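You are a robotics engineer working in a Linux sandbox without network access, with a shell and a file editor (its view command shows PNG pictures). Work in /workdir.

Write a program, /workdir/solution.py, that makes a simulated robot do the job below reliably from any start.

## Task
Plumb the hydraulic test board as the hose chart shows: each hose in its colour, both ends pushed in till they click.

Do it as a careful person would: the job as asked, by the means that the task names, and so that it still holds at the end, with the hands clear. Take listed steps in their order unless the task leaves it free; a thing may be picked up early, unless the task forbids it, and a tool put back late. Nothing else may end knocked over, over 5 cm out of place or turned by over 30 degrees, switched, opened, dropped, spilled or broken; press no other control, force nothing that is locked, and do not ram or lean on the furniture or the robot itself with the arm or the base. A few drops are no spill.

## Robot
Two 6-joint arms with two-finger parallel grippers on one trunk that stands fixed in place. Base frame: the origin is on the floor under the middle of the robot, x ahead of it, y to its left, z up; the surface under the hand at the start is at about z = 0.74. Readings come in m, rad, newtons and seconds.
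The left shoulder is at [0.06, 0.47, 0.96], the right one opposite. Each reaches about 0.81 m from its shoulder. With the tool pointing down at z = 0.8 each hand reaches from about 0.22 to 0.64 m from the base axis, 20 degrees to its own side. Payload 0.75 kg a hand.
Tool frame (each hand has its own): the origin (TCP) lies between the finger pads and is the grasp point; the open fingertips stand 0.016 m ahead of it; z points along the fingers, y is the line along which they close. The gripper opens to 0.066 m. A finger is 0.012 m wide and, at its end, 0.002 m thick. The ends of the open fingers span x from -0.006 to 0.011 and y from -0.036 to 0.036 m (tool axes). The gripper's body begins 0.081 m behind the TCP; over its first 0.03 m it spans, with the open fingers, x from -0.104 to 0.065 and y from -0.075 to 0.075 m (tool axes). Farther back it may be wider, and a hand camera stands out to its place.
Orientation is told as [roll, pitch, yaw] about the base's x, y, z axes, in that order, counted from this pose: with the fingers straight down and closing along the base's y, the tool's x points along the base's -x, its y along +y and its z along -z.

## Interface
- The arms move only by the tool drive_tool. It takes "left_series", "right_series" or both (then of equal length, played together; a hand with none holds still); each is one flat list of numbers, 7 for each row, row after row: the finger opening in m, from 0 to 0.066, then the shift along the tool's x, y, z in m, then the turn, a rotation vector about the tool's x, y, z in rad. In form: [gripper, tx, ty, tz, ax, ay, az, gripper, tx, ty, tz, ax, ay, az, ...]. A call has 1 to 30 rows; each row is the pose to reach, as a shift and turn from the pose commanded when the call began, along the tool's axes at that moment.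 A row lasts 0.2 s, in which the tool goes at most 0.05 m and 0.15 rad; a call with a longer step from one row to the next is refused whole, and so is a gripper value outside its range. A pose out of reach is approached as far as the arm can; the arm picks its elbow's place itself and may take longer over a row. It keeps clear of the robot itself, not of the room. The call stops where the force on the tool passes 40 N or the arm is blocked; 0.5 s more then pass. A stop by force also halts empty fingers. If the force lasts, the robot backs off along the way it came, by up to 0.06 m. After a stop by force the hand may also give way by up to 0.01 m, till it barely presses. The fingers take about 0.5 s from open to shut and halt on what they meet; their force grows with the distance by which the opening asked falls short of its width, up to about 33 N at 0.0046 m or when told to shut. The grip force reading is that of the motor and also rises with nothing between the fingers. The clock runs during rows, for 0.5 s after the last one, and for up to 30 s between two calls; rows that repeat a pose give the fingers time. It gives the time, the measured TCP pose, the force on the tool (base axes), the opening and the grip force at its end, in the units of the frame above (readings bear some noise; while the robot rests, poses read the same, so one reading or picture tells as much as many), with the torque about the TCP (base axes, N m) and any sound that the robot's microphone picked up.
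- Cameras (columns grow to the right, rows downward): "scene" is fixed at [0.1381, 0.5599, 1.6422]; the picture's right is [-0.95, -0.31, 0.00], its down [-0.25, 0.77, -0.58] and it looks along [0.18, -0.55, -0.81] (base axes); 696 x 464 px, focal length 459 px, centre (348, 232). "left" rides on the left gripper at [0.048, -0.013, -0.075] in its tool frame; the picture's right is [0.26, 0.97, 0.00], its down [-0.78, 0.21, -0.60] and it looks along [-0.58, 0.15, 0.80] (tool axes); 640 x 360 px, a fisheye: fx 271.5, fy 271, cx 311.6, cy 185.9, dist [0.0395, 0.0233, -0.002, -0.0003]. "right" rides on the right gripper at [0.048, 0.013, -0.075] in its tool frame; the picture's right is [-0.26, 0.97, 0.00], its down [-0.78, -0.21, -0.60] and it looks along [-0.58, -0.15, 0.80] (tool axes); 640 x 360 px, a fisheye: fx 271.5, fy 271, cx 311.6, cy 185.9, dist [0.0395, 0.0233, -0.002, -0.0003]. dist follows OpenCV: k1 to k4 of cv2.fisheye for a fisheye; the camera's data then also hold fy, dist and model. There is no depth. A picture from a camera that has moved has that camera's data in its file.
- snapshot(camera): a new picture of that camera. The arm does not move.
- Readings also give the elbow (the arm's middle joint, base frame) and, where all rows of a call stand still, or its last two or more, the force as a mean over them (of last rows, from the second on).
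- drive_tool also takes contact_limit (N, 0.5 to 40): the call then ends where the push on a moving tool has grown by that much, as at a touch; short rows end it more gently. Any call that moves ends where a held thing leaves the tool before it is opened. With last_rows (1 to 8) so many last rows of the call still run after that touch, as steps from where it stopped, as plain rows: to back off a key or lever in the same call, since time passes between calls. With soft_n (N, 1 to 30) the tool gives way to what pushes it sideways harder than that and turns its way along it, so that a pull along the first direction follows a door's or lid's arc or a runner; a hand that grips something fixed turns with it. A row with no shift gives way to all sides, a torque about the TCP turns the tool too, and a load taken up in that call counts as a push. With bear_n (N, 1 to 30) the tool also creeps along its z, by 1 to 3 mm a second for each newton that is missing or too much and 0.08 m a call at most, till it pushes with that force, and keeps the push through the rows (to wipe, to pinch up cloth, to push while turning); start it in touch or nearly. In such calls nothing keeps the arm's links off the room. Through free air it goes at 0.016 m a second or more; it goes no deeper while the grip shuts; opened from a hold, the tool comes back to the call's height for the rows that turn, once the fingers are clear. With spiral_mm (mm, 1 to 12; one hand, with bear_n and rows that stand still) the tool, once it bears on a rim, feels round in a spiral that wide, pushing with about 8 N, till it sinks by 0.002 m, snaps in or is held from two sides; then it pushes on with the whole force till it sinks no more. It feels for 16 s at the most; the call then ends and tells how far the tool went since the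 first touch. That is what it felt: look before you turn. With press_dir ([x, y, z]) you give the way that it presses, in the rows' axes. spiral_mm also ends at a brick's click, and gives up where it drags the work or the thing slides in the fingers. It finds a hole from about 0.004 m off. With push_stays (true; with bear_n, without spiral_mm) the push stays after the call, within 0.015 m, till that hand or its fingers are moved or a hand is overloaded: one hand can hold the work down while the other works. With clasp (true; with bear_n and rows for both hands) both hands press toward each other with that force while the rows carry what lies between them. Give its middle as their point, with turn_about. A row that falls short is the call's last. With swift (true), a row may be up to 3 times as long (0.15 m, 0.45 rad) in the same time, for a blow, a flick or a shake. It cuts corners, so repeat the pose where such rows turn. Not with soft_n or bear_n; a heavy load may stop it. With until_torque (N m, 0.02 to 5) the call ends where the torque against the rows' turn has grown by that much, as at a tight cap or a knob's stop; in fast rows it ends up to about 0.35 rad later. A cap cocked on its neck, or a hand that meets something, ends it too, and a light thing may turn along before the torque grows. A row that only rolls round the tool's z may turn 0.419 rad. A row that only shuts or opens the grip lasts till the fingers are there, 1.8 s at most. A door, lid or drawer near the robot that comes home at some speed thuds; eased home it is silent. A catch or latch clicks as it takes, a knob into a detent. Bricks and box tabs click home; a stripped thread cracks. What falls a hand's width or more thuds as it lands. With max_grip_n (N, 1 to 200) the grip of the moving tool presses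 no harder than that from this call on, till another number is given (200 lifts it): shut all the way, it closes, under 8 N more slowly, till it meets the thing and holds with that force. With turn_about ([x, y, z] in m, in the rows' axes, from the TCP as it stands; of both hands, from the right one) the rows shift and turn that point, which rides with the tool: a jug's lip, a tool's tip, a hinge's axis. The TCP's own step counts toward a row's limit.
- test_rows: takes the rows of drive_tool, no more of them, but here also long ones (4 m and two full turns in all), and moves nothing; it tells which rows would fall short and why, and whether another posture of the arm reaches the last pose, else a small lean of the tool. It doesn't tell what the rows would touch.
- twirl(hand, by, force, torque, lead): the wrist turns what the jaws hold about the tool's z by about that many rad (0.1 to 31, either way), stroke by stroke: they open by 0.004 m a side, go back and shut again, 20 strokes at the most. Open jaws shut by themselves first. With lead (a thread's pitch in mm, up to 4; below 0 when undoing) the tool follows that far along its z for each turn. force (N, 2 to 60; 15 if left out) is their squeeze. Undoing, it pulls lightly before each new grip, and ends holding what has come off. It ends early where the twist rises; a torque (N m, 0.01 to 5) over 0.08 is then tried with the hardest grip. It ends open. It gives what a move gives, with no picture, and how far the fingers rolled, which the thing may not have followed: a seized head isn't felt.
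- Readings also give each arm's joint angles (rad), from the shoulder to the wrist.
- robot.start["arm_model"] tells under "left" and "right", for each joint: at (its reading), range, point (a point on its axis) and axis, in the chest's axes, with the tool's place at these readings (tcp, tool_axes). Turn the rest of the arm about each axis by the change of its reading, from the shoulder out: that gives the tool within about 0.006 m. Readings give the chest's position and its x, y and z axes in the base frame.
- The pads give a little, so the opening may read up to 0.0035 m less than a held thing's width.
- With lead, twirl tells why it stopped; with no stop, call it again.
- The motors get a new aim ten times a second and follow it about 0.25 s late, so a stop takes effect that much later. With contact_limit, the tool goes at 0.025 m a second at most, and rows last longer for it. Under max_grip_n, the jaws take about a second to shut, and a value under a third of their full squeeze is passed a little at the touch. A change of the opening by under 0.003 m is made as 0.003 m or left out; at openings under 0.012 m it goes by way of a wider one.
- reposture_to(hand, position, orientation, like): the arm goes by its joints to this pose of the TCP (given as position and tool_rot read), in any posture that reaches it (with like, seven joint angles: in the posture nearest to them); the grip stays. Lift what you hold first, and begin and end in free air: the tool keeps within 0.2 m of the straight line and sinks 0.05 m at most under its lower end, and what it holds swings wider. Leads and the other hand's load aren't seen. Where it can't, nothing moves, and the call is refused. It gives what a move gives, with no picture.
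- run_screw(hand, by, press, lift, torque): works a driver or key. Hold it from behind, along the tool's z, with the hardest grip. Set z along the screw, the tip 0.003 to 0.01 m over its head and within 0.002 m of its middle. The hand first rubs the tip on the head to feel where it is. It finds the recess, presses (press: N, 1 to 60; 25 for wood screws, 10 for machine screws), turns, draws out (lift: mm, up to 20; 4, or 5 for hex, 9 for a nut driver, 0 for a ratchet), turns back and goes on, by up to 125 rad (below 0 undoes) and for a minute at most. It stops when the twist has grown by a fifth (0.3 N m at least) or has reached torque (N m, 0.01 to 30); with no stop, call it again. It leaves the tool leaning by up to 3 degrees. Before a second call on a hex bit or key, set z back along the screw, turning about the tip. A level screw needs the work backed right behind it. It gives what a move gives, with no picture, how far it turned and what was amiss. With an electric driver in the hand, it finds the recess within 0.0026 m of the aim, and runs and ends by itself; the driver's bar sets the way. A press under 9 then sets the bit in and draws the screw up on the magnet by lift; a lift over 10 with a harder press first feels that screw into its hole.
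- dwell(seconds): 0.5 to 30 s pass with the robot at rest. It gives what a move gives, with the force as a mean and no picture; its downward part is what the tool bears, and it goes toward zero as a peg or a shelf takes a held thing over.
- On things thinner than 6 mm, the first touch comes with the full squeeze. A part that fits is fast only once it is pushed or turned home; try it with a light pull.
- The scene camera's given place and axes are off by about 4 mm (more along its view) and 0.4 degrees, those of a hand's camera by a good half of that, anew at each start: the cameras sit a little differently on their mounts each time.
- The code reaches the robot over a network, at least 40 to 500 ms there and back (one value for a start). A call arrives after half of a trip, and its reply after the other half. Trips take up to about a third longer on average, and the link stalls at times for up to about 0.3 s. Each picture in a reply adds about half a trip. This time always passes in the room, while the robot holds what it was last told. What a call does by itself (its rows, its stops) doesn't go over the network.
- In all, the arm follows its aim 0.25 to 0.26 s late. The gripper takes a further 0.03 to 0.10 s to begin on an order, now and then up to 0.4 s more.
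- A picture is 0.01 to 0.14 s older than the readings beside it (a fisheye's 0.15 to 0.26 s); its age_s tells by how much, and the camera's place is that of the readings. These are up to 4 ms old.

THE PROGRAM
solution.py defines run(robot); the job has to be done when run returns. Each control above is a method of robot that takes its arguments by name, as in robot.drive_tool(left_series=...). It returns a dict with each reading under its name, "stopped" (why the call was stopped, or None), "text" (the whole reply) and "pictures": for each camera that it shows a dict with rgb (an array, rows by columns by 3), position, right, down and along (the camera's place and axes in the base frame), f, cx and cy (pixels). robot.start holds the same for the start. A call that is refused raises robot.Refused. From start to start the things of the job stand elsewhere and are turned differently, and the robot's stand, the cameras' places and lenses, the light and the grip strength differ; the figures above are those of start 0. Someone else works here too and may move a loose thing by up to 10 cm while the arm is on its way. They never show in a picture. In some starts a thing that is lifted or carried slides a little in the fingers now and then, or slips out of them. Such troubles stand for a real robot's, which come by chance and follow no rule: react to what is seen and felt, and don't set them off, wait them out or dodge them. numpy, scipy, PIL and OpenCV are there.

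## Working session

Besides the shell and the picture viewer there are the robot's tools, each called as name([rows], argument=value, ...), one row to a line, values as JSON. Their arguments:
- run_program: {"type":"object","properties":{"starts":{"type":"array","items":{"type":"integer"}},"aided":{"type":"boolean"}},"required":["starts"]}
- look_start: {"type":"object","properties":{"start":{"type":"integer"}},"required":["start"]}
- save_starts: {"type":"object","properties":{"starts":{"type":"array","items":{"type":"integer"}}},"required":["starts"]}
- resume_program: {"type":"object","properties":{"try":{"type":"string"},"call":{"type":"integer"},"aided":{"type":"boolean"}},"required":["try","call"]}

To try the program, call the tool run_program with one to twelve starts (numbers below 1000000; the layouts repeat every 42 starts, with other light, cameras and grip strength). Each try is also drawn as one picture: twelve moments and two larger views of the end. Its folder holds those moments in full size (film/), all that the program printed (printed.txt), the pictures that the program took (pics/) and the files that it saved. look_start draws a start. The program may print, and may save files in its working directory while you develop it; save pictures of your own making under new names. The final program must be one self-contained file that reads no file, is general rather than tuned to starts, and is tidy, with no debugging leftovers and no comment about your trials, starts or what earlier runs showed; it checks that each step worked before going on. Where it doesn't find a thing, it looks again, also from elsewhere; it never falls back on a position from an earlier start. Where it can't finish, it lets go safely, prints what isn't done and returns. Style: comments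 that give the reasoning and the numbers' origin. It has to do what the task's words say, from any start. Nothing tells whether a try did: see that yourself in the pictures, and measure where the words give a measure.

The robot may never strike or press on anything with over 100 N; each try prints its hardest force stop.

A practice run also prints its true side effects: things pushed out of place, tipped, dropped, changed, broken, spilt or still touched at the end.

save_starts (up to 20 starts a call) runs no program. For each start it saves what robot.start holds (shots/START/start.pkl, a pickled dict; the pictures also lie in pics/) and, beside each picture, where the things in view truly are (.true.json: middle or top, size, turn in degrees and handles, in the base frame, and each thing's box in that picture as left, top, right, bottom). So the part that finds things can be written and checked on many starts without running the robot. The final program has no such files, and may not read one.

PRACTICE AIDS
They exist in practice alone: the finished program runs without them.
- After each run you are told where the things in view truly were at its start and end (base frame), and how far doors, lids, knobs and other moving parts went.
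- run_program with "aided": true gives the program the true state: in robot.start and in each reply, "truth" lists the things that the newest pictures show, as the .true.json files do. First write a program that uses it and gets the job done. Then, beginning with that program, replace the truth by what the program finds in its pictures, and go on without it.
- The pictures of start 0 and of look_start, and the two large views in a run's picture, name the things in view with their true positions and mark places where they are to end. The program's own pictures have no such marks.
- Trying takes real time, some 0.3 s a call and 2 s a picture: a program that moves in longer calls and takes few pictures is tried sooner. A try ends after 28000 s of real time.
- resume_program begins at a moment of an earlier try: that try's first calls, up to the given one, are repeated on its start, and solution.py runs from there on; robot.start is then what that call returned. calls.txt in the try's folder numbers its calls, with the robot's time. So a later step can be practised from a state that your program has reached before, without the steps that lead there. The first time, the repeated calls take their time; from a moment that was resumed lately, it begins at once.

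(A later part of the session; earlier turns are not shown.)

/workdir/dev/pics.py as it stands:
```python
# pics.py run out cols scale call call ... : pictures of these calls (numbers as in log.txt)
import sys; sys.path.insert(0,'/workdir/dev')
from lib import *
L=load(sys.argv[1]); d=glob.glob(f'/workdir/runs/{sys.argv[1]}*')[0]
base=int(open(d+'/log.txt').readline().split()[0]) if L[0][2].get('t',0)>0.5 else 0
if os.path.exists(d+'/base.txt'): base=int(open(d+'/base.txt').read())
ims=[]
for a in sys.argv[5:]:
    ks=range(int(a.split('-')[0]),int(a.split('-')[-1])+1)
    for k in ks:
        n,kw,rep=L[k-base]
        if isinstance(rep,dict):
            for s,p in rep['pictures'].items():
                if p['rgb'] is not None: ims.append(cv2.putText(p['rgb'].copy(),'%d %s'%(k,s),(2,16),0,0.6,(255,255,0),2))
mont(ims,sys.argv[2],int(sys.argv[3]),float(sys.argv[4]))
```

run_program(starts=[42,43,44,45,46,47,52,57,61,53], aided=true)

```text
start 42: the program ran to its end; ended at 1168 s after 604 calls; force stops 0; side effects: none; picture: runs/041_start42/film.png
truly, at the start (base frame, m): red hose middle [0.396, 0.22, 0.743]; red hose end middle [0.249, 0.219, 0.746], turned -89.0 degrees; red hose end middle [0.542, 0.225, 0.746], turned -89.0 degrees; blue hose middle [0.411, -0.287, 0.743]; blue hose end middle [0.265, -0.282, 0.746], turned -91.0 degrees; blue hose end middle [0.558, -0.289, 0.746], turned -91.0 degrees; yellow hose middle [0.399, 0.265, 0.743]; yellow hose end middle [0.253, 0.259, 0.746], turned -89.0 degrees; yellow hose end middle [0.546, 0.267, 0.746], turned -88.0 degrees; yellow hose middle [0.416, -0.337, 0.743]; yellow hose end middle [0.27, -0.341, 0.746], turned -89.0 degrees; yellow hose end middle [0.562,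 -0.337, 0.746], turned -89.0 degrees; green hose middle [0.461, 0.29, 0.743]; green hose end middle [0.315, 0.306, 0.746], turned -96.0 degrees; green hose end middle [0.606, 0.278, 0.746], turned -96.0 degrees; green hose middle [0.379, -0.196, 0.743]
truly, at the end (base frame, m): red hose middle [0.349, 0.106, 0.826]; red hose end middle [0.3, 0.147, 0.789], turned -150.0 degrees; red hose end middle [0.41, 0.144, 0.789], turned -86.0 degrees; blue hose middle [0.387, 0.093, 0.837]; blue hose end middle [0.3, 0.109, 0.789], turned -129.0 degrees; blue hose end middle [0.48, 0.119, 0.789], turned -80.0 degrees; yellow hose middle [0.378, 0.018, 0.848]; yellow hose end middle [0.3, 0.033, 0.789], turned -149.0 degrees; yellow hose end middle [0.455, 0.049, 0.789], turned 16.0 degrees; yellow hose middle [0.344, 0.025, 0.841]; yellow hose end middle [0.3, 0.071, 0.789], turned -142.0 degrees; yellow hose end middle [0.385, 0.049, 0.789], turned -41.0 degrees; green hose middle [0.348, -0.043, 0.811]; green hose end middle [0.3, -0.005, 0.789], turned -143.0 degrees; green hose end middle [0.385, -0.031, 0.789], turned -6.0 degrees; green hose middle [0.379, -0.022, 0.853]
All hoses are in, and each end has clicked.

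start 43: the program ran to its end; ended at 1343 s after 695 calls; force stops 0; side effects: none; picture: runs/041_start43/film.png
truly, at the start (base frame, m): red hose middle [0.528, 0.202, 0.743]; red hose end middle [0.382, 0.191, 0.746], turned -85.0 degrees; red hose end middle [0.673, 0.217, 0.746], turned -85.0 degrees; blue hose middle [0.58, -0.351, 0.743]; blue hose end middle [0.434, -0.337, 0.746], turned -95.0 degrees; blue hose end middle [0.726, -0.361, 0.746], turned -95.0 degrees; yellow hose middle [0.436, 0.225, 0.743]; yellow hose end middle [0.29, 0.224, 0.746], turned -90.0 degrees; yellow hose end middle [0.583, 0.222, 0.746], turned -90.0 degrees; yellow hose middle [0.492, -0.367, 0.743]; yellow hose end middle [0.346, -0.37, 0.746], turned -89.0 degrees; yellow hose end middle [0.639, -0.367, 0.746], turned -89.0 degrees; green hose middle [0.531, 0.265, 0.743]; green hose end middle [0.385, 0.253, 0.746], turned -85.0 degrees; green hose end middle [0.677, 0.279, 0.746], turned -85.0 degrees; green hose middle [0.448, -0.246, 0.743]
truly, at the end (base frame, m): red hose middle [0.419, 0.067, 0.846]; red hose end middle [0.35, 0.097, 0.789], turned -75.0 degrees; red hose end middle [0.46, 0.094, 0.789], turned -27.0 degrees; blue hose middle [0.44, 0.07, 0.851]; blue hose end middle [0.35, 0.059, 0.789], turned 14.0 degrees; blue hose end middle [0.53, 0.07, 0.789], turned -13.0 degrees; yellow hose middle [0.435, -0.018, 0.855]; yellow hose end middle [0.35, -0.017, 0.789], turned -87.0 degrees; yellow hose end middle [0.505, -0.001, 0.789], turned 42.0 degrees; yellow hose middle [0.413, -0.004, 0.856]; yellow hose end middle [0.35, 0.021, 0.789], turned -98.0 degrees; yellow hose end middle [0.435, -0.001, 0.789], turned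 -64.0 degrees; green hose middle [0.407, -0.081, 0.86]; green hose end middle [0.35, -0.055, 0.789], turned -71.0 degrees; green hose end middle [0.435, -0.081, 0.789], turned 56.0 degrees; green hose middle [0.429, -0.079, 0.856]
All hoses are in, and each end has clicked.

start 44: the program ran to its end; ended at 1336 s after 677 calls; force stops 0; side effects: none; picture: runs/041_start44/film.png
truly, at the start (base frame, m): red hose middle [0.492, 0.198, 0.743]; red hose end middle [0.346, 0.195, 0.746], turned -88.0 degrees; red hose end middle [0.638, 0.204, 0.746], turned -88.0 degrees; blue hose middle [0.512, -0.333, 0.744]; blue hose end middle [0.367, -0.314, 0.746], turned -95.0 degrees; blue hose end middle [0.657, -0.345, 0.746], turned -94.0 degrees; yellow hose middle [0.413, 0.21, 0.743]; yellow hose end middle [0.266, 0.207, 0.746], turned -90.0 degrees; yellow hose end middle [0.559, 0.21, 0.746], turned -90.0 degrees; yellow hose middle [0.471, -0.321, 0.743]; yellow hose end middle [0.332, -0.366, 0.746], turned -74.0 degrees; yellow hose end middle [0.611, -0.279, 0.746], turned -73.0 degrees; green hose middle [0.474, 0.256, 0.743]; green hose end middle [0.328, 0.264, 0.746], turned -93.0 degrees; green hose end middle [0.62, 0.25, 0.746], turned -93.0 degrees; green hose middle [0.404, -0.248, 0.743]
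truly, at the end (base frame, m): red hose middle [0.366, 0.078, 0.857]; red hose end middle [0.3, 0.097, 0.789], turned -80.0 degrees; red hose end middle [0.41, 0.094, 0.789], turned -21.0 degrees; blue hose middle [0.389, 0.042, 0.84]; blue hose end middle [0.3, 0.059, 0.789], turned -138.0 degrees; blue hose end middle [0.48, 0.069, 0.789], turned -19.0 degrees; yellow hose middle [0.385, -0.024, 0.851]; yellow hose end middle [0.3, -0.017, 0.789], turned -139.0 degrees; yellow hose end middle [0.455, 0.0, 0.789], turned 71.0 degrees; yellow hose middle [0.351, -0.008, 0.86]; yellow hose end middle [0.3, 0.021, 0.789], turned -50.0 degrees; yellow hose end middle [0.385, -0.001, 0.789], turned -35.0 degrees; green hose middle [0.356, -0.077, 0.861]; green hose end middle [0.3, -0.055, 0.789], turned -83.0 degrees; green hose end middle [0.385, -0.081, 0.789], turned -9.0 degrees; green hose middle [0.383, -0.082, 0.854]
All hoses are in, and each end has clicked.

start 45: the program ran to its end; ended at 1209 s after 612 calls; force stops 0; side effects: none; picture: runs/041_start45/film.png
truly, at the start (base frame, m): red hose middle [0.46, 0.172, 0.743]; red hose end middle [0.314, 0.174, 0.746], turned -90.0 degrees; red hose end middle [0.606, 0.174, 0.746], turned -90.0 degrees; blue hose middle [0.561, -0.299, 0.743]; blue hose end middle [0.415, -0.315, 0.746], turned -83.0 degrees; blue hose end middle [0.706, -0.281, 0.746], turned -84.0 degrees; yellow hose middle [0.457, 0.218, 0.743]; yellow hose end middle [0.311, 0.209, 0.746], turned -87.0 degrees; yellow hose end middle [0.603, 0.224, 0.746], turned -87.0 degrees; yellow hose middle [0.503, -0.382, 0.743]; yellow hose end middle [0.357, -0.385, 0.746], turned -89.0 degrees; yellow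 hose end middle [0.65, -0.382, 0.746], turned -89.0 degrees; green hose middle [0.446, 0.253, 0.743]; green hose end middle [0.3, 0.246, 0.746], turned -87.0 degrees; green hose end middle [0.592, 0.262, 0.746], turned -87.0 degrees; green hose middle [0.46, -0.247, 0.743]
truly, at the end (base frame, m): red hose middle [0.418, 0.065, 0.844]; red hose end middle [0.35, 0.097, 0.789], turned -74.0 degrees; red hose end middle [0.46, 0.094, 0.789], turned -19.0 degrees; blue hose middle [0.442, 0.063, 0.851]; blue hose end middle [0.35, 0.059, 0.789], turned 13.0 degrees; blue hose end middle [0.53, 0.069, 0.789], turned -18.0 degrees; yellow hose middle [0.432, -0.018, 0.856]; yellow hose end middle [0.35, -0.017, 0.789], turned -86.0 degrees; yellow hose end middle [0.505, -0.001, 0.789], turned 15.0 degrees; yellow hose middle [0.405, 0.002, 0.863]; yellow hose end middle [0.35, 0.021, 0.789], turned -22.0 degrees; yellow hose end middle [0.435, -0.001, 0.789], turned -94.0 degrees; green hose middle [0.407, -0.083, 0.859]; green hose end middle [0.35, -0.055, 0.789], turned -61.0 degrees; green hose end middle [0.435, -0.081, 0.789], turned 56.0 degrees; green hose middle [0.429, -0.082, 0.858]
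All hoses are in, and each end has clicked.

start 46: the program ran to its end; ended at 1567 s after 842 calls; force stops 1, the hardest at 40 N; side effects: none; picture: runs/041_start46/film.png
truly, at the start (base frame, m): red hose middle [0.54, 0.279, 0.744]; red hose end middle [0.396, 0.275, 0.746], turned -95.0 degrees; red hose end middle [0.677, 0.324, 0.746], turned -108.0 degrees; blue hose middle [0.533, -0.204, 0.743]; blue hose end middle [0.39, -0.234, 0.746], turned -77.0 degrees; blue hose end middle [0.677, -0.177, 0.746], turned -82.0 degrees; yellow hose middle [0.435, 0.275, 0.745]; yellow hose end middle [0.29, 0.282, 0.746], turned -91.0 degrees; yellow hose end middle [0.579, 0.252, 0.746], turned -100.0 degrees; yellow hose middle [0.49, -0.255, 0.743]; yellow hose end middle [0.346, -0.279, 0.746], turned -81.0 degrees; yellow hose end middle [0.635, -0.233, 0.746], turned -81.0 degrees; green hose middle [0.589, 0.355, 0.743]; green hose end middle [0.443, 0.364, 0.746], turned -93.0 degrees; green hose end middle [0.735, 0.349, 0.746], turned -93.0 degrees; green hose middle [0.429, -0.185, 0.743]
truly, at the end (base frame, m): red hose middle [0.411, 0.206, 0.862]; red hose end middle [0.46, 0.193, 0.789], turned -87.0 degrees; red hose end middle [0.35, 0.197, 0.789], turned 134.0 degrees; blue hose middle [0.444, 0.155, 0.851]; blue hose end middle [0.35, 0.159, 0.789], turned -77.0 degrees; blue hose end middle [0.53, 0.17, 0.789], turned -11.0 degrees; yellow hose middle [0.432, 0.085, 0.857]; yellow hose end middle [0.35, 0.083, 0.789], turned -76.0 degrees; yellow hose end middle [0.505, 0.099, 0.789], turned 15.0 degrees; yellow hose middle [0.401, 0.1, 0.865]; yellow hose end middle [0.35, 0.121, 0.789], turned -75.0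 degrees; yellow hose end middle [0.435, 0.099, 0.789], turned -34.0 degrees; green hose middle [0.432, 0.018, 0.859]; green hose end middle [0.35, 0.007, 0.789], turned -46.0 degrees; green hose end middle [0.505, 0.019, 0.789], turned -64.0 degrees; green hose middle [0.411, 0.022, 0.858]
All hoses are in, and each end has clicked.

start 47: the program ran to its end; ended at 1631 s after 748 calls; force stops 0; side effects: none; picture: runs/041_start47/film.png
truly, at the start (base frame, m): red hose middle [0.41, 0.272, 0.743]; red hose end middle [0.264, 0.274, 0.746], turned -90.0 degrees; red hose end middle [0.556, 0.274, 0.746], turned -90.0 degrees; blue hose middle [0.477, -0.221, 0.743]; blue hose end middle [0.331, -0.211, 0.746], turned -93.0 degrees; blue hose end middle [0.623, -0.226, 0.746], turned -93.0 degrees; yellow hose middle [0.38, 0.312, 0.743]; yellow hose end middle [0.233, 0.312, 0.746], turned -91.0 degrees; yellow hose end middle [0.526, 0.308, 0.746], turned -91.0 degrees; yellow hose middle [0.432, -0.268, 0.743]; yellow hose end middle [0.286, -0.264, 0.746], turned -92.0 degrees; yellow hose end middle [0.578, -0.275, 0.746], turned -92.0 degrees; green hose middle [0.519, 0.377, 0.743]; green hose end middle [0.373, 0.392, 0.746], turned -97.0 degrees; green hose end middle [0.665, 0.37, 0.746], turned -93.0 degrees; green hose middle [0.394, -0.152, 0.743]
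truly, at the end (base frame, m): red hose middle [0.351, 0.177, 0.805]; red hose end middle [0.3, 0.197, 0.789], turned -144.0 degrees; red hose end middle [0.41, 0.194, 0.789], turned -113.0 degrees; blue hose middle [0.375, 0.165, 0.819]; blue hose end middle [0.48, 0.169, 0.789], turned -82.0 degrees; blue hose end middle [0.301, 0.159, 0.789], turned -172.0 degrees; yellow hose middle [0.38, 0.067, 0.844]; yellow hose end middle [0.3, 0.083, 0.789], turned -144.0 degrees; yellow hose end middle [0.455, 0.099, 0.789], turned 11.0 degrees; yellow hose middle [0.339, 0.073, 0.823]; yellow hose end middle [0.3, 0.121, 0.789], turned -149.0 degrees; yellow hose end middle [0.385, 0.099, 0.789], turned -92.0 degrees; green hose middle [0.363, 0.044, 0.787]; green hose end middle [0.385, 0.019, 0.789], turned -123.0 degrees; green hose end middle [0.3, 0.045, 0.789], turned 128.0 degrees; green hose middle [0.379, 0.028, 0.854]
All hoses are in, and each end has clicked.

start 52: the program ran to its end; ended at 1179 s after 613 calls; force stops 0; side effects: none; picture: runs/041_start52/film.png
truly, at the start (base frame, m): red hose middle [0.396, 0.277, 0.743]; red hose end middle [0.25, 0.273, 0.746], turned -88.0 degrees; red hose end middle [0.542, 0.283, 0.746], turned -88.0 degrees; blue hose middle [0.523, -0.257, 0.743]; blue hose end middle [0.377, -0.242, 0.746], turned -92.0 degrees; blue hose end middle [0.668, -0.273, 0.746], turned -95.0 degrees; yellow hose middle [0.408, 0.319, 0.743]; yellow hose end middle [0.262, 0.307, 0.746], turned -86.0 degrees; yellow hose end middle [0.554, 0.327, 0.746], turned -86.0 degrees; yellow hose middle [0.464, -0.261, 0.745]; yellow hose end middle [0.318, -0.274, 0.746], turned -87.0 degrees; yellow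 hose end middle [0.609, -0.245, 0.746], turned -82.0 degrees; green hose middle [0.471, 0.365, 0.743]; green hose end middle [0.325, 0.356, 0.746], turned -86.0 degrees; green hose end middle [0.617, 0.377, 0.746], turned -86.0 degrees; green hose middle [0.41, -0.147, 0.743]
truly, at the end (base frame, m): red hose middle [0.349, 0.181, 0.821]; red hose end middle [0.3, 0.197, 0.789], turned -146.0 degrees; red hose end middle [0.41, 0.195, 0.789], turned -147.0 degrees; blue hose middle [0.391, 0.146, 0.843]; blue hose end middle [0.3, 0.159, 0.789], turned -145.0 degrees; blue hose end middle [0.48, 0.17, 0.789], turned 9.0 degrees; yellow hose middle [0.38, 0.068, 0.847]; yellow hose end middle [0.3, 0.083, 0.789], turned -145.0 degrees; yellow hose end middle [0.455, 0.099, 0.789], turned 14.0 degrees; yellow hose middle [0.339, 0.073, 0.836]; yellow hose end middle [0.3, 0.121, 0.789], turned -145.0 degrees; yellow hose end middle [0.385, 0.099, 0.789], turned -67.0 degrees; green hose middle [0.35, 0.011, 0.857]; green hose end middle [0.3, 0.045, 0.789], turned -144.0 degrees; green hose end middle [0.385, 0.019, 0.789], turned -10.0 degrees; green hose middle [0.389, 0.016, 0.844]
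All hoses are in, and each end has clicked.

start 57: the program ran to its end; ended at 1176 s after 623 calls; force stops 0; side effects: none; picture: runs/041_start57/film.png
truly, at the start (base frame, m): red hose middle [0.41, 0.223, 0.743]; red hose end middle [0.264, 0.224, 0.746], turned -90.0 degrees; red hose end middle [0.556, 0.224, 0.746], turned -91.0 degrees; blue hose middle [0.397, -0.289, 0.743]; blue hose end middle [0.25, -0.291, 0.746], turned -88.0 degrees; blue hose end middle [0.543, -0.283, 0.746], turned -88.0 degrees; yellow hose middle [0.501, 0.306, 0.744]; yellow hose end middle [0.363, 0.256, 0.746], turned -72.0 degrees; yellow hose end middle [0.641, 0.348, 0.746], turned -74.0 degrees; yellow hose middle [0.455, -0.324, 0.743]; yellow hose end middle [0.31, -0.309, 0.746], turned -97.0 degrees; yellow hose end middle [0.6, -0.343, 0.746], turned -97.0 degrees; green hose middle [0.423, 0.275, 0.746]; green hose end middle [0.285, 0.319, 0.746], turned -97.0 degrees; green hose end middle [0.547, 0.2, 0.746], turned -126.0 degrees; green hose middle [0.475, -0.217, 0.743]
truly, at the end (base frame, m): red hose middle [0.348, 0.123, 0.802]; red hose end middle [0.3, 0.147, 0.789], turned -144.0 degrees; red hose end middle [0.41, 0.144, 0.789], turned -145.0 degrees; blue hose middle [0.392, 0.097, 0.845]; blue hose end middle [0.3, 0.109, 0.789], turned -137.0 degrees; blue hose end middle [0.48, 0.12, 0.789], turned -20.0 degrees; yellow hose middle [0.383, 0.026, 0.853]; yellow hose end middle [0.3, 0.033, 0.789], turned -137.0 degrees; yellow hose end middle [0.455, 0.049, 0.789], turned 50.0 degrees; yellow hose middle [0.347, 0.027, 0.844]; yellow hose end middle [0.3, 0.071, 0.789], turned -138.0 degrees; yellow hose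 end middle [0.385, 0.049, 0.789], turned -19.0 degrees; green hose middle [0.353, -0.03, 0.862]; green hose end middle [0.3, -0.005, 0.789], turned -140.0 degrees; green hose end middle [0.385, -0.031, 0.789], turned 14.0 degrees; green hose middle [0.381, -0.037, 0.857]
All hoses are in, and each end has clicked.

start 61: the program ran to its end; ended at 1201 s after 634 calls; force stops 0; side effects: none; picture: runs/041_start61/film.png
truly, at the start (base frame, m): red hose middle [0.478, 0.187, 0.743]; red hose end middle [0.334, 0.167, 0.746], turned -81.0 degrees; red hose end middle [0.622, 0.212, 0.746], turned -80.0 degrees; blue hose middle [0.42, -0.334, 0.743]; blue hose end middle [0.274, -0.336, 0.746], turned -89.0 degrees; blue hose end middle [0.566, -0.329, 0.746], turned -89.0 degrees; yellow hose middle [0.51, 0.25, 0.743]; yellow hose end middle [0.364, 0.236, 0.746], turned -85.0 degrees; yellow hose end middle [0.656, 0.261, 0.746], turned -85.0 degrees; yellow hose middle [0.411, -0.381, 0.743]; yellow hose end middle [0.265, -0.389, 0.746], turned -87.0 degrees; yellow hose end middle [0.557, -0.376, 0.746], turned -87.0 degrees; green hose middle [0.386, 0.2, 0.744]; green hose end middle [0.242, 0.177, 0.747], turned -87.0 degrees; green hose end middle [0.524, 0.247, 0.747], turned -66.0 degrees; green hose middle [0.395, -0.253, 0.743]
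truly, at the end (base frame, m): red hose middle [0.351, 0.058, 0.825]; red hose end middle [0.3, 0.097, 0.789], turned -154.0 degrees; red hose end middle [0.41, 0.094, 0.789], turned -84.0 degrees; blue hose middle [0.393, 0.062, 0.851]; blue hose end middle [0.48, 0.069, 0.789], turned 67.0 degrees; blue hose end middle [0.3, 0.059, 0.789], turned -174.0 degrees; yellow hose middle [0.382, -0.024, 0.852]; yellow hose end middle [0.3, -0.017, 0.789], turned -143.0 degrees; yellow hose end middle [0.455, 0.0, 0.789], turned 15.0 degrees; yellow hose middle [0.327, -0.009, 0.813]; yellow hose end middle [0.3, 0.021, 0.789], turned 142.0 degrees; yellow hose end middle [0.385, 0.0, 0.789], turned -105.0 degrees; green hose middle [0.363, -0.064, 0.859]; green hose end middle [0.3, -0.055, 0.789], turned -113.0 degrees; green hose end middle [0.385, -0.081, 0.789], turned 50.0 degrees; green hose middle [0.378, -0.07, 0.852]
All hoses are in, and each end has clicked.

start 53: the program ran to its end; ended at 1284 s after 691 calls; force stops 0; side effects: none; picture: runs/041_start53/film.png
truly, at the start (base frame, m): red hose middle [0.405, 0.179, 0.743]; red hose end middle [0.259, 0.181, 0.746], turned -90.0 degrees; red hose end middle [0.552, 0.18, 0.746], turned -90.0 degrees; blue hose middle [0.462, -0.332, 0.743]; blue hose end middle [0.315, -0.336, 0.746], turned -88.0 degrees; blue hose end middle [0.608, -0.324, 0.746], turned -88.0 degrees; yellow hose middle [0.41, 0.222, 0.743]; yellow hose end middle [0.264, 0.222, 0.746], turned -91.0 degrees; yellow hose end middle [0.556, 0.218, 0.746], turned -91.0 degrees; yellow hose middle [0.401, -0.363, 0.743]; yellow hose end middle [0.255, -0.37, 0.746], turned -88.0 degrees; yellow hose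 end middle [0.547, -0.36, 0.746], turned -88.0 degrees; green hose middle [0.471, 0.283, 0.743]; green hose end middle [0.325, 0.274, 0.746], turned -86.0 degrees; green hose end middle [0.616, 0.296, 0.746], turned -86.0 degrees; green hose middle [0.409, -0.248, 0.743]
truly, at the end (base frame, m): red hose middle [0.331, 0.097, 0.81]; red hose end middle [0.3, 0.097, 0.789], turned -155.0 degrees; red hose end middle [0.41, 0.095, 0.789], turned -172.0 degrees; blue hose middle [0.388, 0.044, 0.842]; blue hose end middle [0.3, 0.06, 0.789], turned -145.0 degrees; blue hose end middle [0.48, 0.069, 0.789], turned -21.0 degrees; yellow hose middle [0.38, -0.03, 0.85]; yellow hose end middle [0.3, -0.017, 0.789], turned -142.0 degrees; yellow hose end middle [0.455, -0.001, 0.789], turned 37.0 degrees; yellow hose middle [0.35, -0.017, 0.846]; yellow hose end middle [0.3, 0.022, 0.789], turned -142.0 degrees; yellow hose end middle [0.385, -0.001, 0.789], turned -35.0 degrees; green hose middle [0.351, -0.082, 0.861]; green hose end middle [0.3, -0.055, 0.789], turned -145.0 degrees; green hose end middle [0.385, -0.08, 0.789], turned -6.0 degrees; green hose middle [0.382, -0.087, 0.857]
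All hoses are in, and each end has clicked.
```

```bash
cd /workdir; cat > dev/odd.sh <<'E'
#!/bin/bash
# odd.sh run : only the steps that were not plain
bash /workdir/dev/brief.sh $1 | sed -E 's/pick\[[^]]*\]/pk/g; s/ t\([^)]*\)/ t/g; s/push\([^)]*\)/p/g; s/rock\([^)]*\)/rock/g; s/<[0-9]+ pull[^>]*>/pull/g; s/ az-?[0-9]+//' | tail -n +2 | grep -vE ': (\? )?(cl\? )?pk (OUT )?(laid|t t( t)? SNAP p)$|passes \[\]|inspect (left|right):$' | cut -c1-260
E
for k in 42 43 44 45 46 47 52 57 61 53; do echo "-- $k"; bash dev/odd.sh 041_start$k; done
```

```text
-- 42
42 88s passes [('yellow', 'right'), ('blue', 'right'), ('white', 'left')]:
244 478s plug yellow boom rod @2: ? pk slide3.5 t t SNAP p
269 526s plug yellow 1 : pk t t p SNAP rock
404 776s plug red pump @P: ? pk noOUT t t SNAP p
510 979s plug white bucket base @5: ? pk OUT t t t t SNAP p
599 1158s inspect right: <604 END> <604 real 2628 cpu 52>
-- 43
42 88s passes [('yellow', 'right'), ('blue', 'right'), ('white', 'left')]:
60 125s receive yellow left: pk <78 REFUSED reposture_to it found no way there; nothing moved> laid
140 285s receive blue left: pk <158 REFUSED reposture_to it found no way there; nothing moved> laid
171 348s passes [('white', 'left')]:
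171 348s give white left: L L L L L L L L L L L L L L L L
208 411s receive white right: <212 on board 0 0 ['mid [ 0.4452 -0.1496  0.7944] az -138 dip 34 s 0.42', 'mid [0.3587 0.0277 0.7945] az -112 dip 4> <214 on board 0 0.1000 ['mid [ 0.3577 -0.1687  0.7992] az 159 dip 67 s 0.43', 'mid [ 0.4443 -0.1606  0.7985] az -
274 524s plug yellow 2 : pk slide2.0 t t SNAP p
321 609s plug yellow 1 : cl? pk slide1.5 t t SNAP p
345 651s plug yellow boom base @1: ? pk slide3.5 t t t t t t p rock rock slide-6.5 laid
381 727s plug yellow boom base @1: LOOSE pk laid
565 1068s plug white 5 : <572 on board 0 0 ['mid [0.3617 0.0402 0.7921] az -94 dip 27 s 0.55', 'mid [ 0.3611 -0.1331  0.7963] az 99 dip 54 s> OUT <576 TROUBLE 4.6188 3> cl? <581 on board 0 0.1000 ['mid [0.3655 0.0459 0.7802] az -36 dip 32 s 0.44', 'mid [ 0.357
629 1214s plug white 6 : L pk t t SNAP p
688 1332s inspect right: <693 END> <693 real 2919 cpu 73>
-- 44
42 90s passes [('yellow', 'right'), ('blue', 'right'), ('white', 'left')]:
185 374s plug green stick base @3: ? pk slide1.5 t t t t t t t SNAP p
268 540s plug yellow 1 : pk t t t t t t t t t t p rock rock t t t t t t p rock rock laid
422 838s plug red P : pk t t p rock rock slide-2.5 laid
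531 1042s plug green stick rod @4: ? OUT pk OUT t t SNAP p
672 1326s inspect right: <677 END> <677 real 2916 cpu 57>
-- 45
42 90s passes [('yellow', 'right'), ('blue', 'right'), ('white', 'left')]:
60 127s receive yellow left: pk <76 REFUSED reposture_to it found no way there; nothing moved> laid
138 288s receive blue left: pk <154 REFUSED reposture_to it found no way there; nothing moved> laid
189 385s plug green stick base @3: ? pk slide4.0 t t t t t t t SNAP p
363 718s plug red P : OUT pk OUT t t SNAP p
438 863s plug green stick rod @4: ? pk OUT slide5.0 t t t t t t t p rock rock slide-5.5 laid
570 1120s plug white bucket rod @6: ? OUT pk OUT t t SNAP p
605 1198s inspect right: <610 END> <610 real 2731 cpu 54>
-- 46
38 83s passes [('yellow', 'right'), ('blue', 'right'), ('white', 'left')]:
116 240s give blue right: <122 crowded 0> pk laid
163 327s passes [('green', 'right')]:
163 327s give green right: STOP@174 pk pk pk laid
237 452s passes [('green', 'left')]:
347 661s plug yellow boom rod @2: ? <349 AMBIGUOUS> ? pk t t SNAP p
471 885s plug red P : L pk L OUT LOOSE pk L LOOSE pk laid
528 982s plug red P : pk t t p SNAP rock
551 1026s plug red pump @P: ? MOVED ? pk slide-1.5 t t SNAP p
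611 1129s plug green stick rod @4: ? pk t t p SNAP rock
660 1224s plug white bucket base @5: ? pk t t p SNAP rock
687 1277s plug white 6 : pk t t p SNAP rock
714 1323s plug white bucket rod @6: ? pk OUT t t p rock rock slide-4.0 laid
747 1393s plug white bucket rod @6: pk t t p rock rock slide-4.0 laid
776 1445s plug white bucket rod @6: pk t t p rock rock slide-2.5 laid
837 1557s inspect right: <842 END> <842 real 3430 cpu 79>
-- 47
42 95s passes [('yellow', 'right'), ('blue', 'right'), ('white', 'left')]:
118 270s give blue right: <124 crowded 0> pk laid
187 406s plug green stick base @3: ? ? ? ? ? ? ? ? ? ? ? ? ? ? pull POP pull laid
241 542s plug green 3 : <252 crowded 0> <252 crowded 0> LOOSE pk laid
286 637s plug green stick base @3: ? ? cl? ? ? ? ? ? cl? MOVED ? ? ? ? ? ? ? cl? MOVED pk t t SNAP p
409 923s plug yellow 1 : pk slide1.5 t t SNAP p
462 1030s plug blue T : L L <474 TROUBLE 4.6670 3> pk noOUT t t SNAP p
743 1620s inspect right: <748 END> <748 real 3430 cpu 76>
-- 52
38 84s passes [('yellow', 'right'), ('blue', 'right'), ('white', 'left')]:
183 369s plug green stick base @3: ? LOOSE pk laid
385 739s plug red P : OUT pk OUT t t SNAP p
572 1093s plug white bucket rod @6: ? pk noOUT <586 TROUBLE 4.0154 3> t t t t p SNAP rock
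608 1168s inspect right: <613 END> <613 real 2709 cpu 53>
-- 57
42 88s passes [('yellow', 'right'), ('blue', 'right'), ('white', 'left')]:
391 748s plug red pump @P: ? pk OUT t t t p rock rock slide-6.0 laid
426 818s plug red pump @P: cl? ? pk t t SNAP p
618 1166s inspect right: <623 END> <623 real 2621 cpu 55>
-- 61
42 88s passes [('yellow', 'right'), ('blue', 'right'), ('white', 'left')]:
162 325s plug green 3 : pk t t p SNAP rock
336 644s plug blue T : <344 crowded 0> <344 crowded 0> LOOSE pk laid
380 724s plug blue tank @T: ? pk slide-1.5 t t SNAP p
539 1020s plug white bucket base @5: ? OUT pk OUT t t p SNAP rock
629 1191s inspect right: <634 END> <634 real 2635 cpu 57>
-- 53
42 87s passes [('yellow', 'right'), ('blue', 'right'), ('white', 'left')]:
160 317s plug green 3 : pk t t t t t SNAP p
187 364s plug green stick base @3: ? LOOSE pk laid
207 398s plug green stick base @3: pk t t t t SNAP p
256 490s plug yellow boom rod @2: ? pk slide2.0 t t SNAP p
387 723s plug red P : pk t t t t t t SNAP p
419 784s plug red pump @P: ? OUT pk OUT t t SNAP p
503 941s plug white 5 : pk t t p SNAP rock
530 987s plug white bucket base @5: ? pk OUT t t p SNAP rock
558 1044s plug white 6 : pk t t p rock rock slide-5.0 laid
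615 1145s plug white bucket rod @6: ? pk noOUT <631 TROUBLE 4.0054 3> t t p rock rock slide-6.5 laid
650 1208s plug white bucket rod @6: cl? ? pk OUT t t SNAP p
686 1275s inspect right: <691 END> <691 real 2916 cpu 61>
```

```bash
cd /workdir; awk '$1>=97 && $1<=176' runs/041_start43/log.txt | grep -E 'laid|near ends white|==|REFUS' | cut -c1-250;  awk '$1>=565 && $1<=640' runs/041_start43/log.txt | grep -E 'near ends|==|lookout|on board|close' | cut -c1-220; echo; awk '$1>=36 && $1<=262' runs/041_start46/log.txt | grep -E 'laid|near ends green|==|STOP|picked' | cut -c1-220; cd dev; python3 pics.py 041_start43 /workdir/v/a.png 2 1.2 163-171;  python3 pics.py 041_start46 /workdir/v/b.png 2 1.2 33-38 156-163
```

```text
102 208s   laid mid [ 0.3498 -0.0166  0.7861] az -90 dip 0 s 1.00 [-1.03  0.93  0.95 -0.    1.26 -2.6 ]
103 212s == receive white right
121 249s   laid mid [ 0.4245 -0.3967  0.7461] az 180 dip -0 s 1.00 [ 0.2   0.49  2.   -0.    0.65  0.2 ]
122 251s == give blue right
139 280s   laid mid [0.3498 0.0234 0.7861] az 90 dip -0 s 1.00 [1.03 0.96 0.91 0.   1.27 2.61]
140 285s == receive blue left
158 317s REFUSED reposture_to it found no way there; nothing moved
164 332s   laid mid [0.325  0.3234 0.7461] az 180 dip -0 s 1.00 [-0.49  0.36  2.27 -0.01  0.52  2.66]
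167 341s  near ends white []
170 346s  near ends white ['mid [ 0.3681 -0.286   0.7471] az 175 dip 3 s 0.74', 'mid [ 0.3978 -0.3983  0.746 ] az 29 dip 0 s 0.41']
171 348s == passes [('white', 'left')]
171 348s == give white left
173 350s  near ends white []
565 1068s == plug white 5 anchor None
569 1076s  near ends white ['mid [ 0.3681 -0.2858  0.7471] az 175 dip 3 s 0.73', 'mid [ 0.4001 -0.3969  0.7458] az 26 dip -0 s 0.40']
572 1086s  on board 0 0 ['mid [0.3617 0.0402 0.7921] az -94 dip 27 s 0.55', 'mid [ 0.3611 -0.1331  0.7963] az 99 dip 54 s 0.38']
579 1111s   close look mid [0.3583 0.0314 0.7934] az -90 dip 11 s 0.30 
581 1116s  on board 0 0.1000 ['mid [0.3655 0.0459 0.7802] az -36 dip 32 s 0.44', 'mid [ 0.3571 -0.1687  0.7993] az 152 dip 67 s 0.44', 'mid [ 0.3581 -0.1201  0.7991] az -108 dip 26 s 0.40', 'mid [ 0.3582 -0.144   0.8008]
583 1120s  on board 0 -0.1000 ['mid [ 0.4142 -0.0886  0.7557] az 78 dip 12 s 0.44']
585 1125s  on board 0.1000 0 ['mid [ 0.3658 -0.0378  0.7891] az 106 dip 5 s 0.45', 'mid [ 0.495  -0.1552  0.7875] az -15 dip 9 s 0.42', 'mid [ 0.3696 -0.0658  0.7971] az 117 dip 26 s 0.41']
590 1139s   close look mid [ 0.3685 -0.2857  0.7454] az 175 dip 2 s 0.78 
606 1167s == plug white bucket base anchor 5
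612 1187s   close look mid [ 0.393  -0.2956  0.7458] az -121 dip 2 s 0.80 
629 1214s == plug white 6 anchor None
633 1222s  near ends white ['mid [ 0.3987 -0.398   0.7459] az 27 dip 0 s 0.40']
635 1224s  lookout 0.0600 0.2200 ['mid [ 0.387  -0.4053  0.7476] az -155 dip -11 s 0.70', 'mid [0.5011 0.0924 0.7694] az 107 dip -50 s 0.67', 'mid [0.4929 0.0187 0.7691] az -23 dip 72 s 0.54', 'mid [ 0.6466 -0.3161  0.74
639 1231s   close look mid [ 0.3873 -0.4044  0.7471] az -144 dip 12 s 0.76 

37 80s  near ends green ['mid [ 0.2877 -0.2253  0.7457] az -165 dip -0 s 0.75']
38 83s == passes [('yellow', 'right'), ('blue', 'right'), ('white', 'left')]
38 83s == give yellow right
49 98s   picked mid [ 0.3442 -0.2767  0.7464] az -171 dip 1 s 0.76 [true [ 1.8 -2.3 -0.4] dip 0] miss [-0.6  0.2 -0.5] theta 89.5 back 24.5 n 3.6 y 0.2 w 0.0122
55 110s   laid mid [0.3411 0.0267 0.7861] az 90 dip -0 s 1.00 [1.05 0.93 0.95 0.   1.26 2.61]
56 115s == receive yellow left
70 140s   picked mid [0.3386 0.0262 0.7849] az 92 dip -1 s 0.69 [true [ 3.4 -2.2  1.1] dip 1] miss [-1.5 -2.  -0.9] theta 90.1 back 24.4 n 2.9 y -1.4 w 0.0122
77 156s   laid mid [0.3139 0.4865 0.7461] az -180 dip -0 s 1.00 [ 0.07  0.28  2.45 -0.    0.41  0.06]
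78 158s == give white left
89 177s   picked mid [0.3268 0.4159 0.7459] az -180 dip 2 s 0.87  miss [ 1.  -0.2 -1.3] theta 90.2 back 22.9 n 2.7 y -0.5 w 0.0122
95 189s   laid mid [ 0.3414 -0.0333  0.7861] az -90 dip 0 s 1.00 [-1.06  0.98  0.86  0.    1.31 -2.63]
96 194s == receive white right
109 223s   picked mid [ 0.3418 -0.0323  0.7854] az -89 dip 5 s 0.55  miss [-1.4  0.7 -1.7] theta 89.6 back 23.7 n 3.2 y 1.2 w 0.0122
115 237s   laid mid [ 0.3174 -0.2534  0.7461] az -180 dip -0 s 1.00 [0.68 0.41 2.14 0.01 0.59 0.67]
116 240s == give blue right
129 259s   picked mid [ 0.3839 -0.2064  0.7466] az -172 dip 1 s 0.77 [true [ 3.1 -2.6 -0.6] dip 0] miss [ 1.7 -1.1  0.6] theta 89.0 back 26.9 n 1.2 y 0.1 w 0.0122
135 271s   laid mid [0.3411 0.0267 0.7861] az 90 dip -0 s 1.00 [1.04 0.91 0.98 0.01 1.24 2.61]
136 276s == receive blue left
150 301s   picked mid [0.3404 0.0275 0.7859] az 89 dip 6 s 0.69 [true [ 3.6 -2.5  1.1] dip 5] miss [-1.9  0.7 -0.2] theta 89.4 back 22.2 n 3.4 y 1.3 w 0.0122
156 316s   laid mid [0.3142 0.4265 0.7461] az -180 dip -0 s 1.00 [-0.16  0.28  2.44 -0.    0.43 -0.16]
159 320s  near ends green ['mid [0.4409 0.3671 0.7467] az -167 dip 2 s 0.71']
162 325s  near ends green ['mid [ 0.3517 -0.1151  0.7465] az -174 dip 1 s 0.73', 'mid [ 0.3805 -0.2418  0.7463] az -159 dip 1 s 0.73']
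163 327s == passes [('green', 'right')]
163 327s == give green right
165 330s  near ends green ['mid [ 0.3803 -0.2417  0.7462] az -160 dip 1 s 0.72', 'mid [ 0.3518 -0.1154  0.7465] az -174 dip 3 s 0.70']
174 345s STOPPED right joints allow a turn about the tool's z of: [2.618, -3.316] | stops so far: 1, the hardest at 40 N | stopped in row 5 (right hand): the force on the tool passed its limit at 40 N (the readings ar
176 346s   picked mid [ 0.3513 -0.1161  0.7466] az -174 dip 3 s 0.73 [true [ 94.7 481.1  -0.6] dip 0] miss [ 0.5  2.5 -4. ] theta 89.2 back 23.0 n -4.6 y 1.0 w 0.0000
180 351s  near ends green ['mid [ 0.3805 -0.2422  0.7464] az -159 dip 1 s 0.73', 'mid [ 0.3517 -0.1164  0.7466] az -171 dip 1 s 0.70']
189 366s   picked mid [ 0.3513 -0.1175  0.747 ] az -171 dip 2 s 0.71 [true [ 94.7 482.5  -1. ] dip 0] miss [ 0.4  1.3 -3.9] theta 89.3 back 23.2 n -3.6 y 0.1 w 0.0000
193 370s  near ends green ['mid [ 0.351  -0.114   0.7462] az -173 dip 1 s 0.73', 'mid [ 0.3806 -0.2427  0.7462] az -158 dip 1 s 0.73']
202 383s   picked mid [ 0.3804 -0.2433  0.7466] az -158 dip 1 s 0.74 [true [ 65.6 608.3  -0.6] dip 0] miss [-0.4 -1.3 -0.4] theta 90.3 back 24.7 n 3.5 y -1.5 w 0.0122
208 396s   laid mid [0.3411 0.0267 0.7861] az 90 dip -0 s 1.00 [ 1.05  0.94  0.93 -0.    1.28  2.62]
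209 400s == receive green left
223 425s   picked mid [0.3428 0.0285 0.786 ] az 50 dip 6 s 0.62 [true [  30.2 -197.5  -40. ] dip 0] miss [ 1.9 -1.9 -0.3] theta 87.0 back 25.4 n 3.5 y -1.5 w 0.0122
230 441s   laid mid [0.3137 0.5265 0.7461] az -180 dip -0 s 1.00 [0.21 0.31 2.38 0.02 0.5  0.18]
233 445s  near ends green ['mid [0.4482 0.3709 0.7462] az -157 dip 1 s 0.72', 'mid [0.3132 0.5302 0.7451] az -178 dip -1 s 0.69']
236 450s  near ends green []
237 452s == passes [('green', 'left')]
237 452s == give green left
239 454s  near ends green ['mid [0.3134 0.5299 0.7453] az -177 dip -1 s 0.71', 'mid [0.4483 0.371  0.7463] az -157 dip 2 s 0.71']
250 472s   picked mid [0.4476 0.3711 0.7461] az -157 dip 0 s 0.79 [true [ 5.4 -3.1 -0.1] dip 0] miss [ 3.9 -2.  -0.7] theta 89.6 back 25.0 n 3.0 y 0.1 w 0.0122
256 484s   laid mid [ 0.3414 -0.0333  0.7861] az -90 dip 0 s 1.00 [-1.05  0.96  0.89 -0.    1.28 -2.63]
257 488s == receive green right
```

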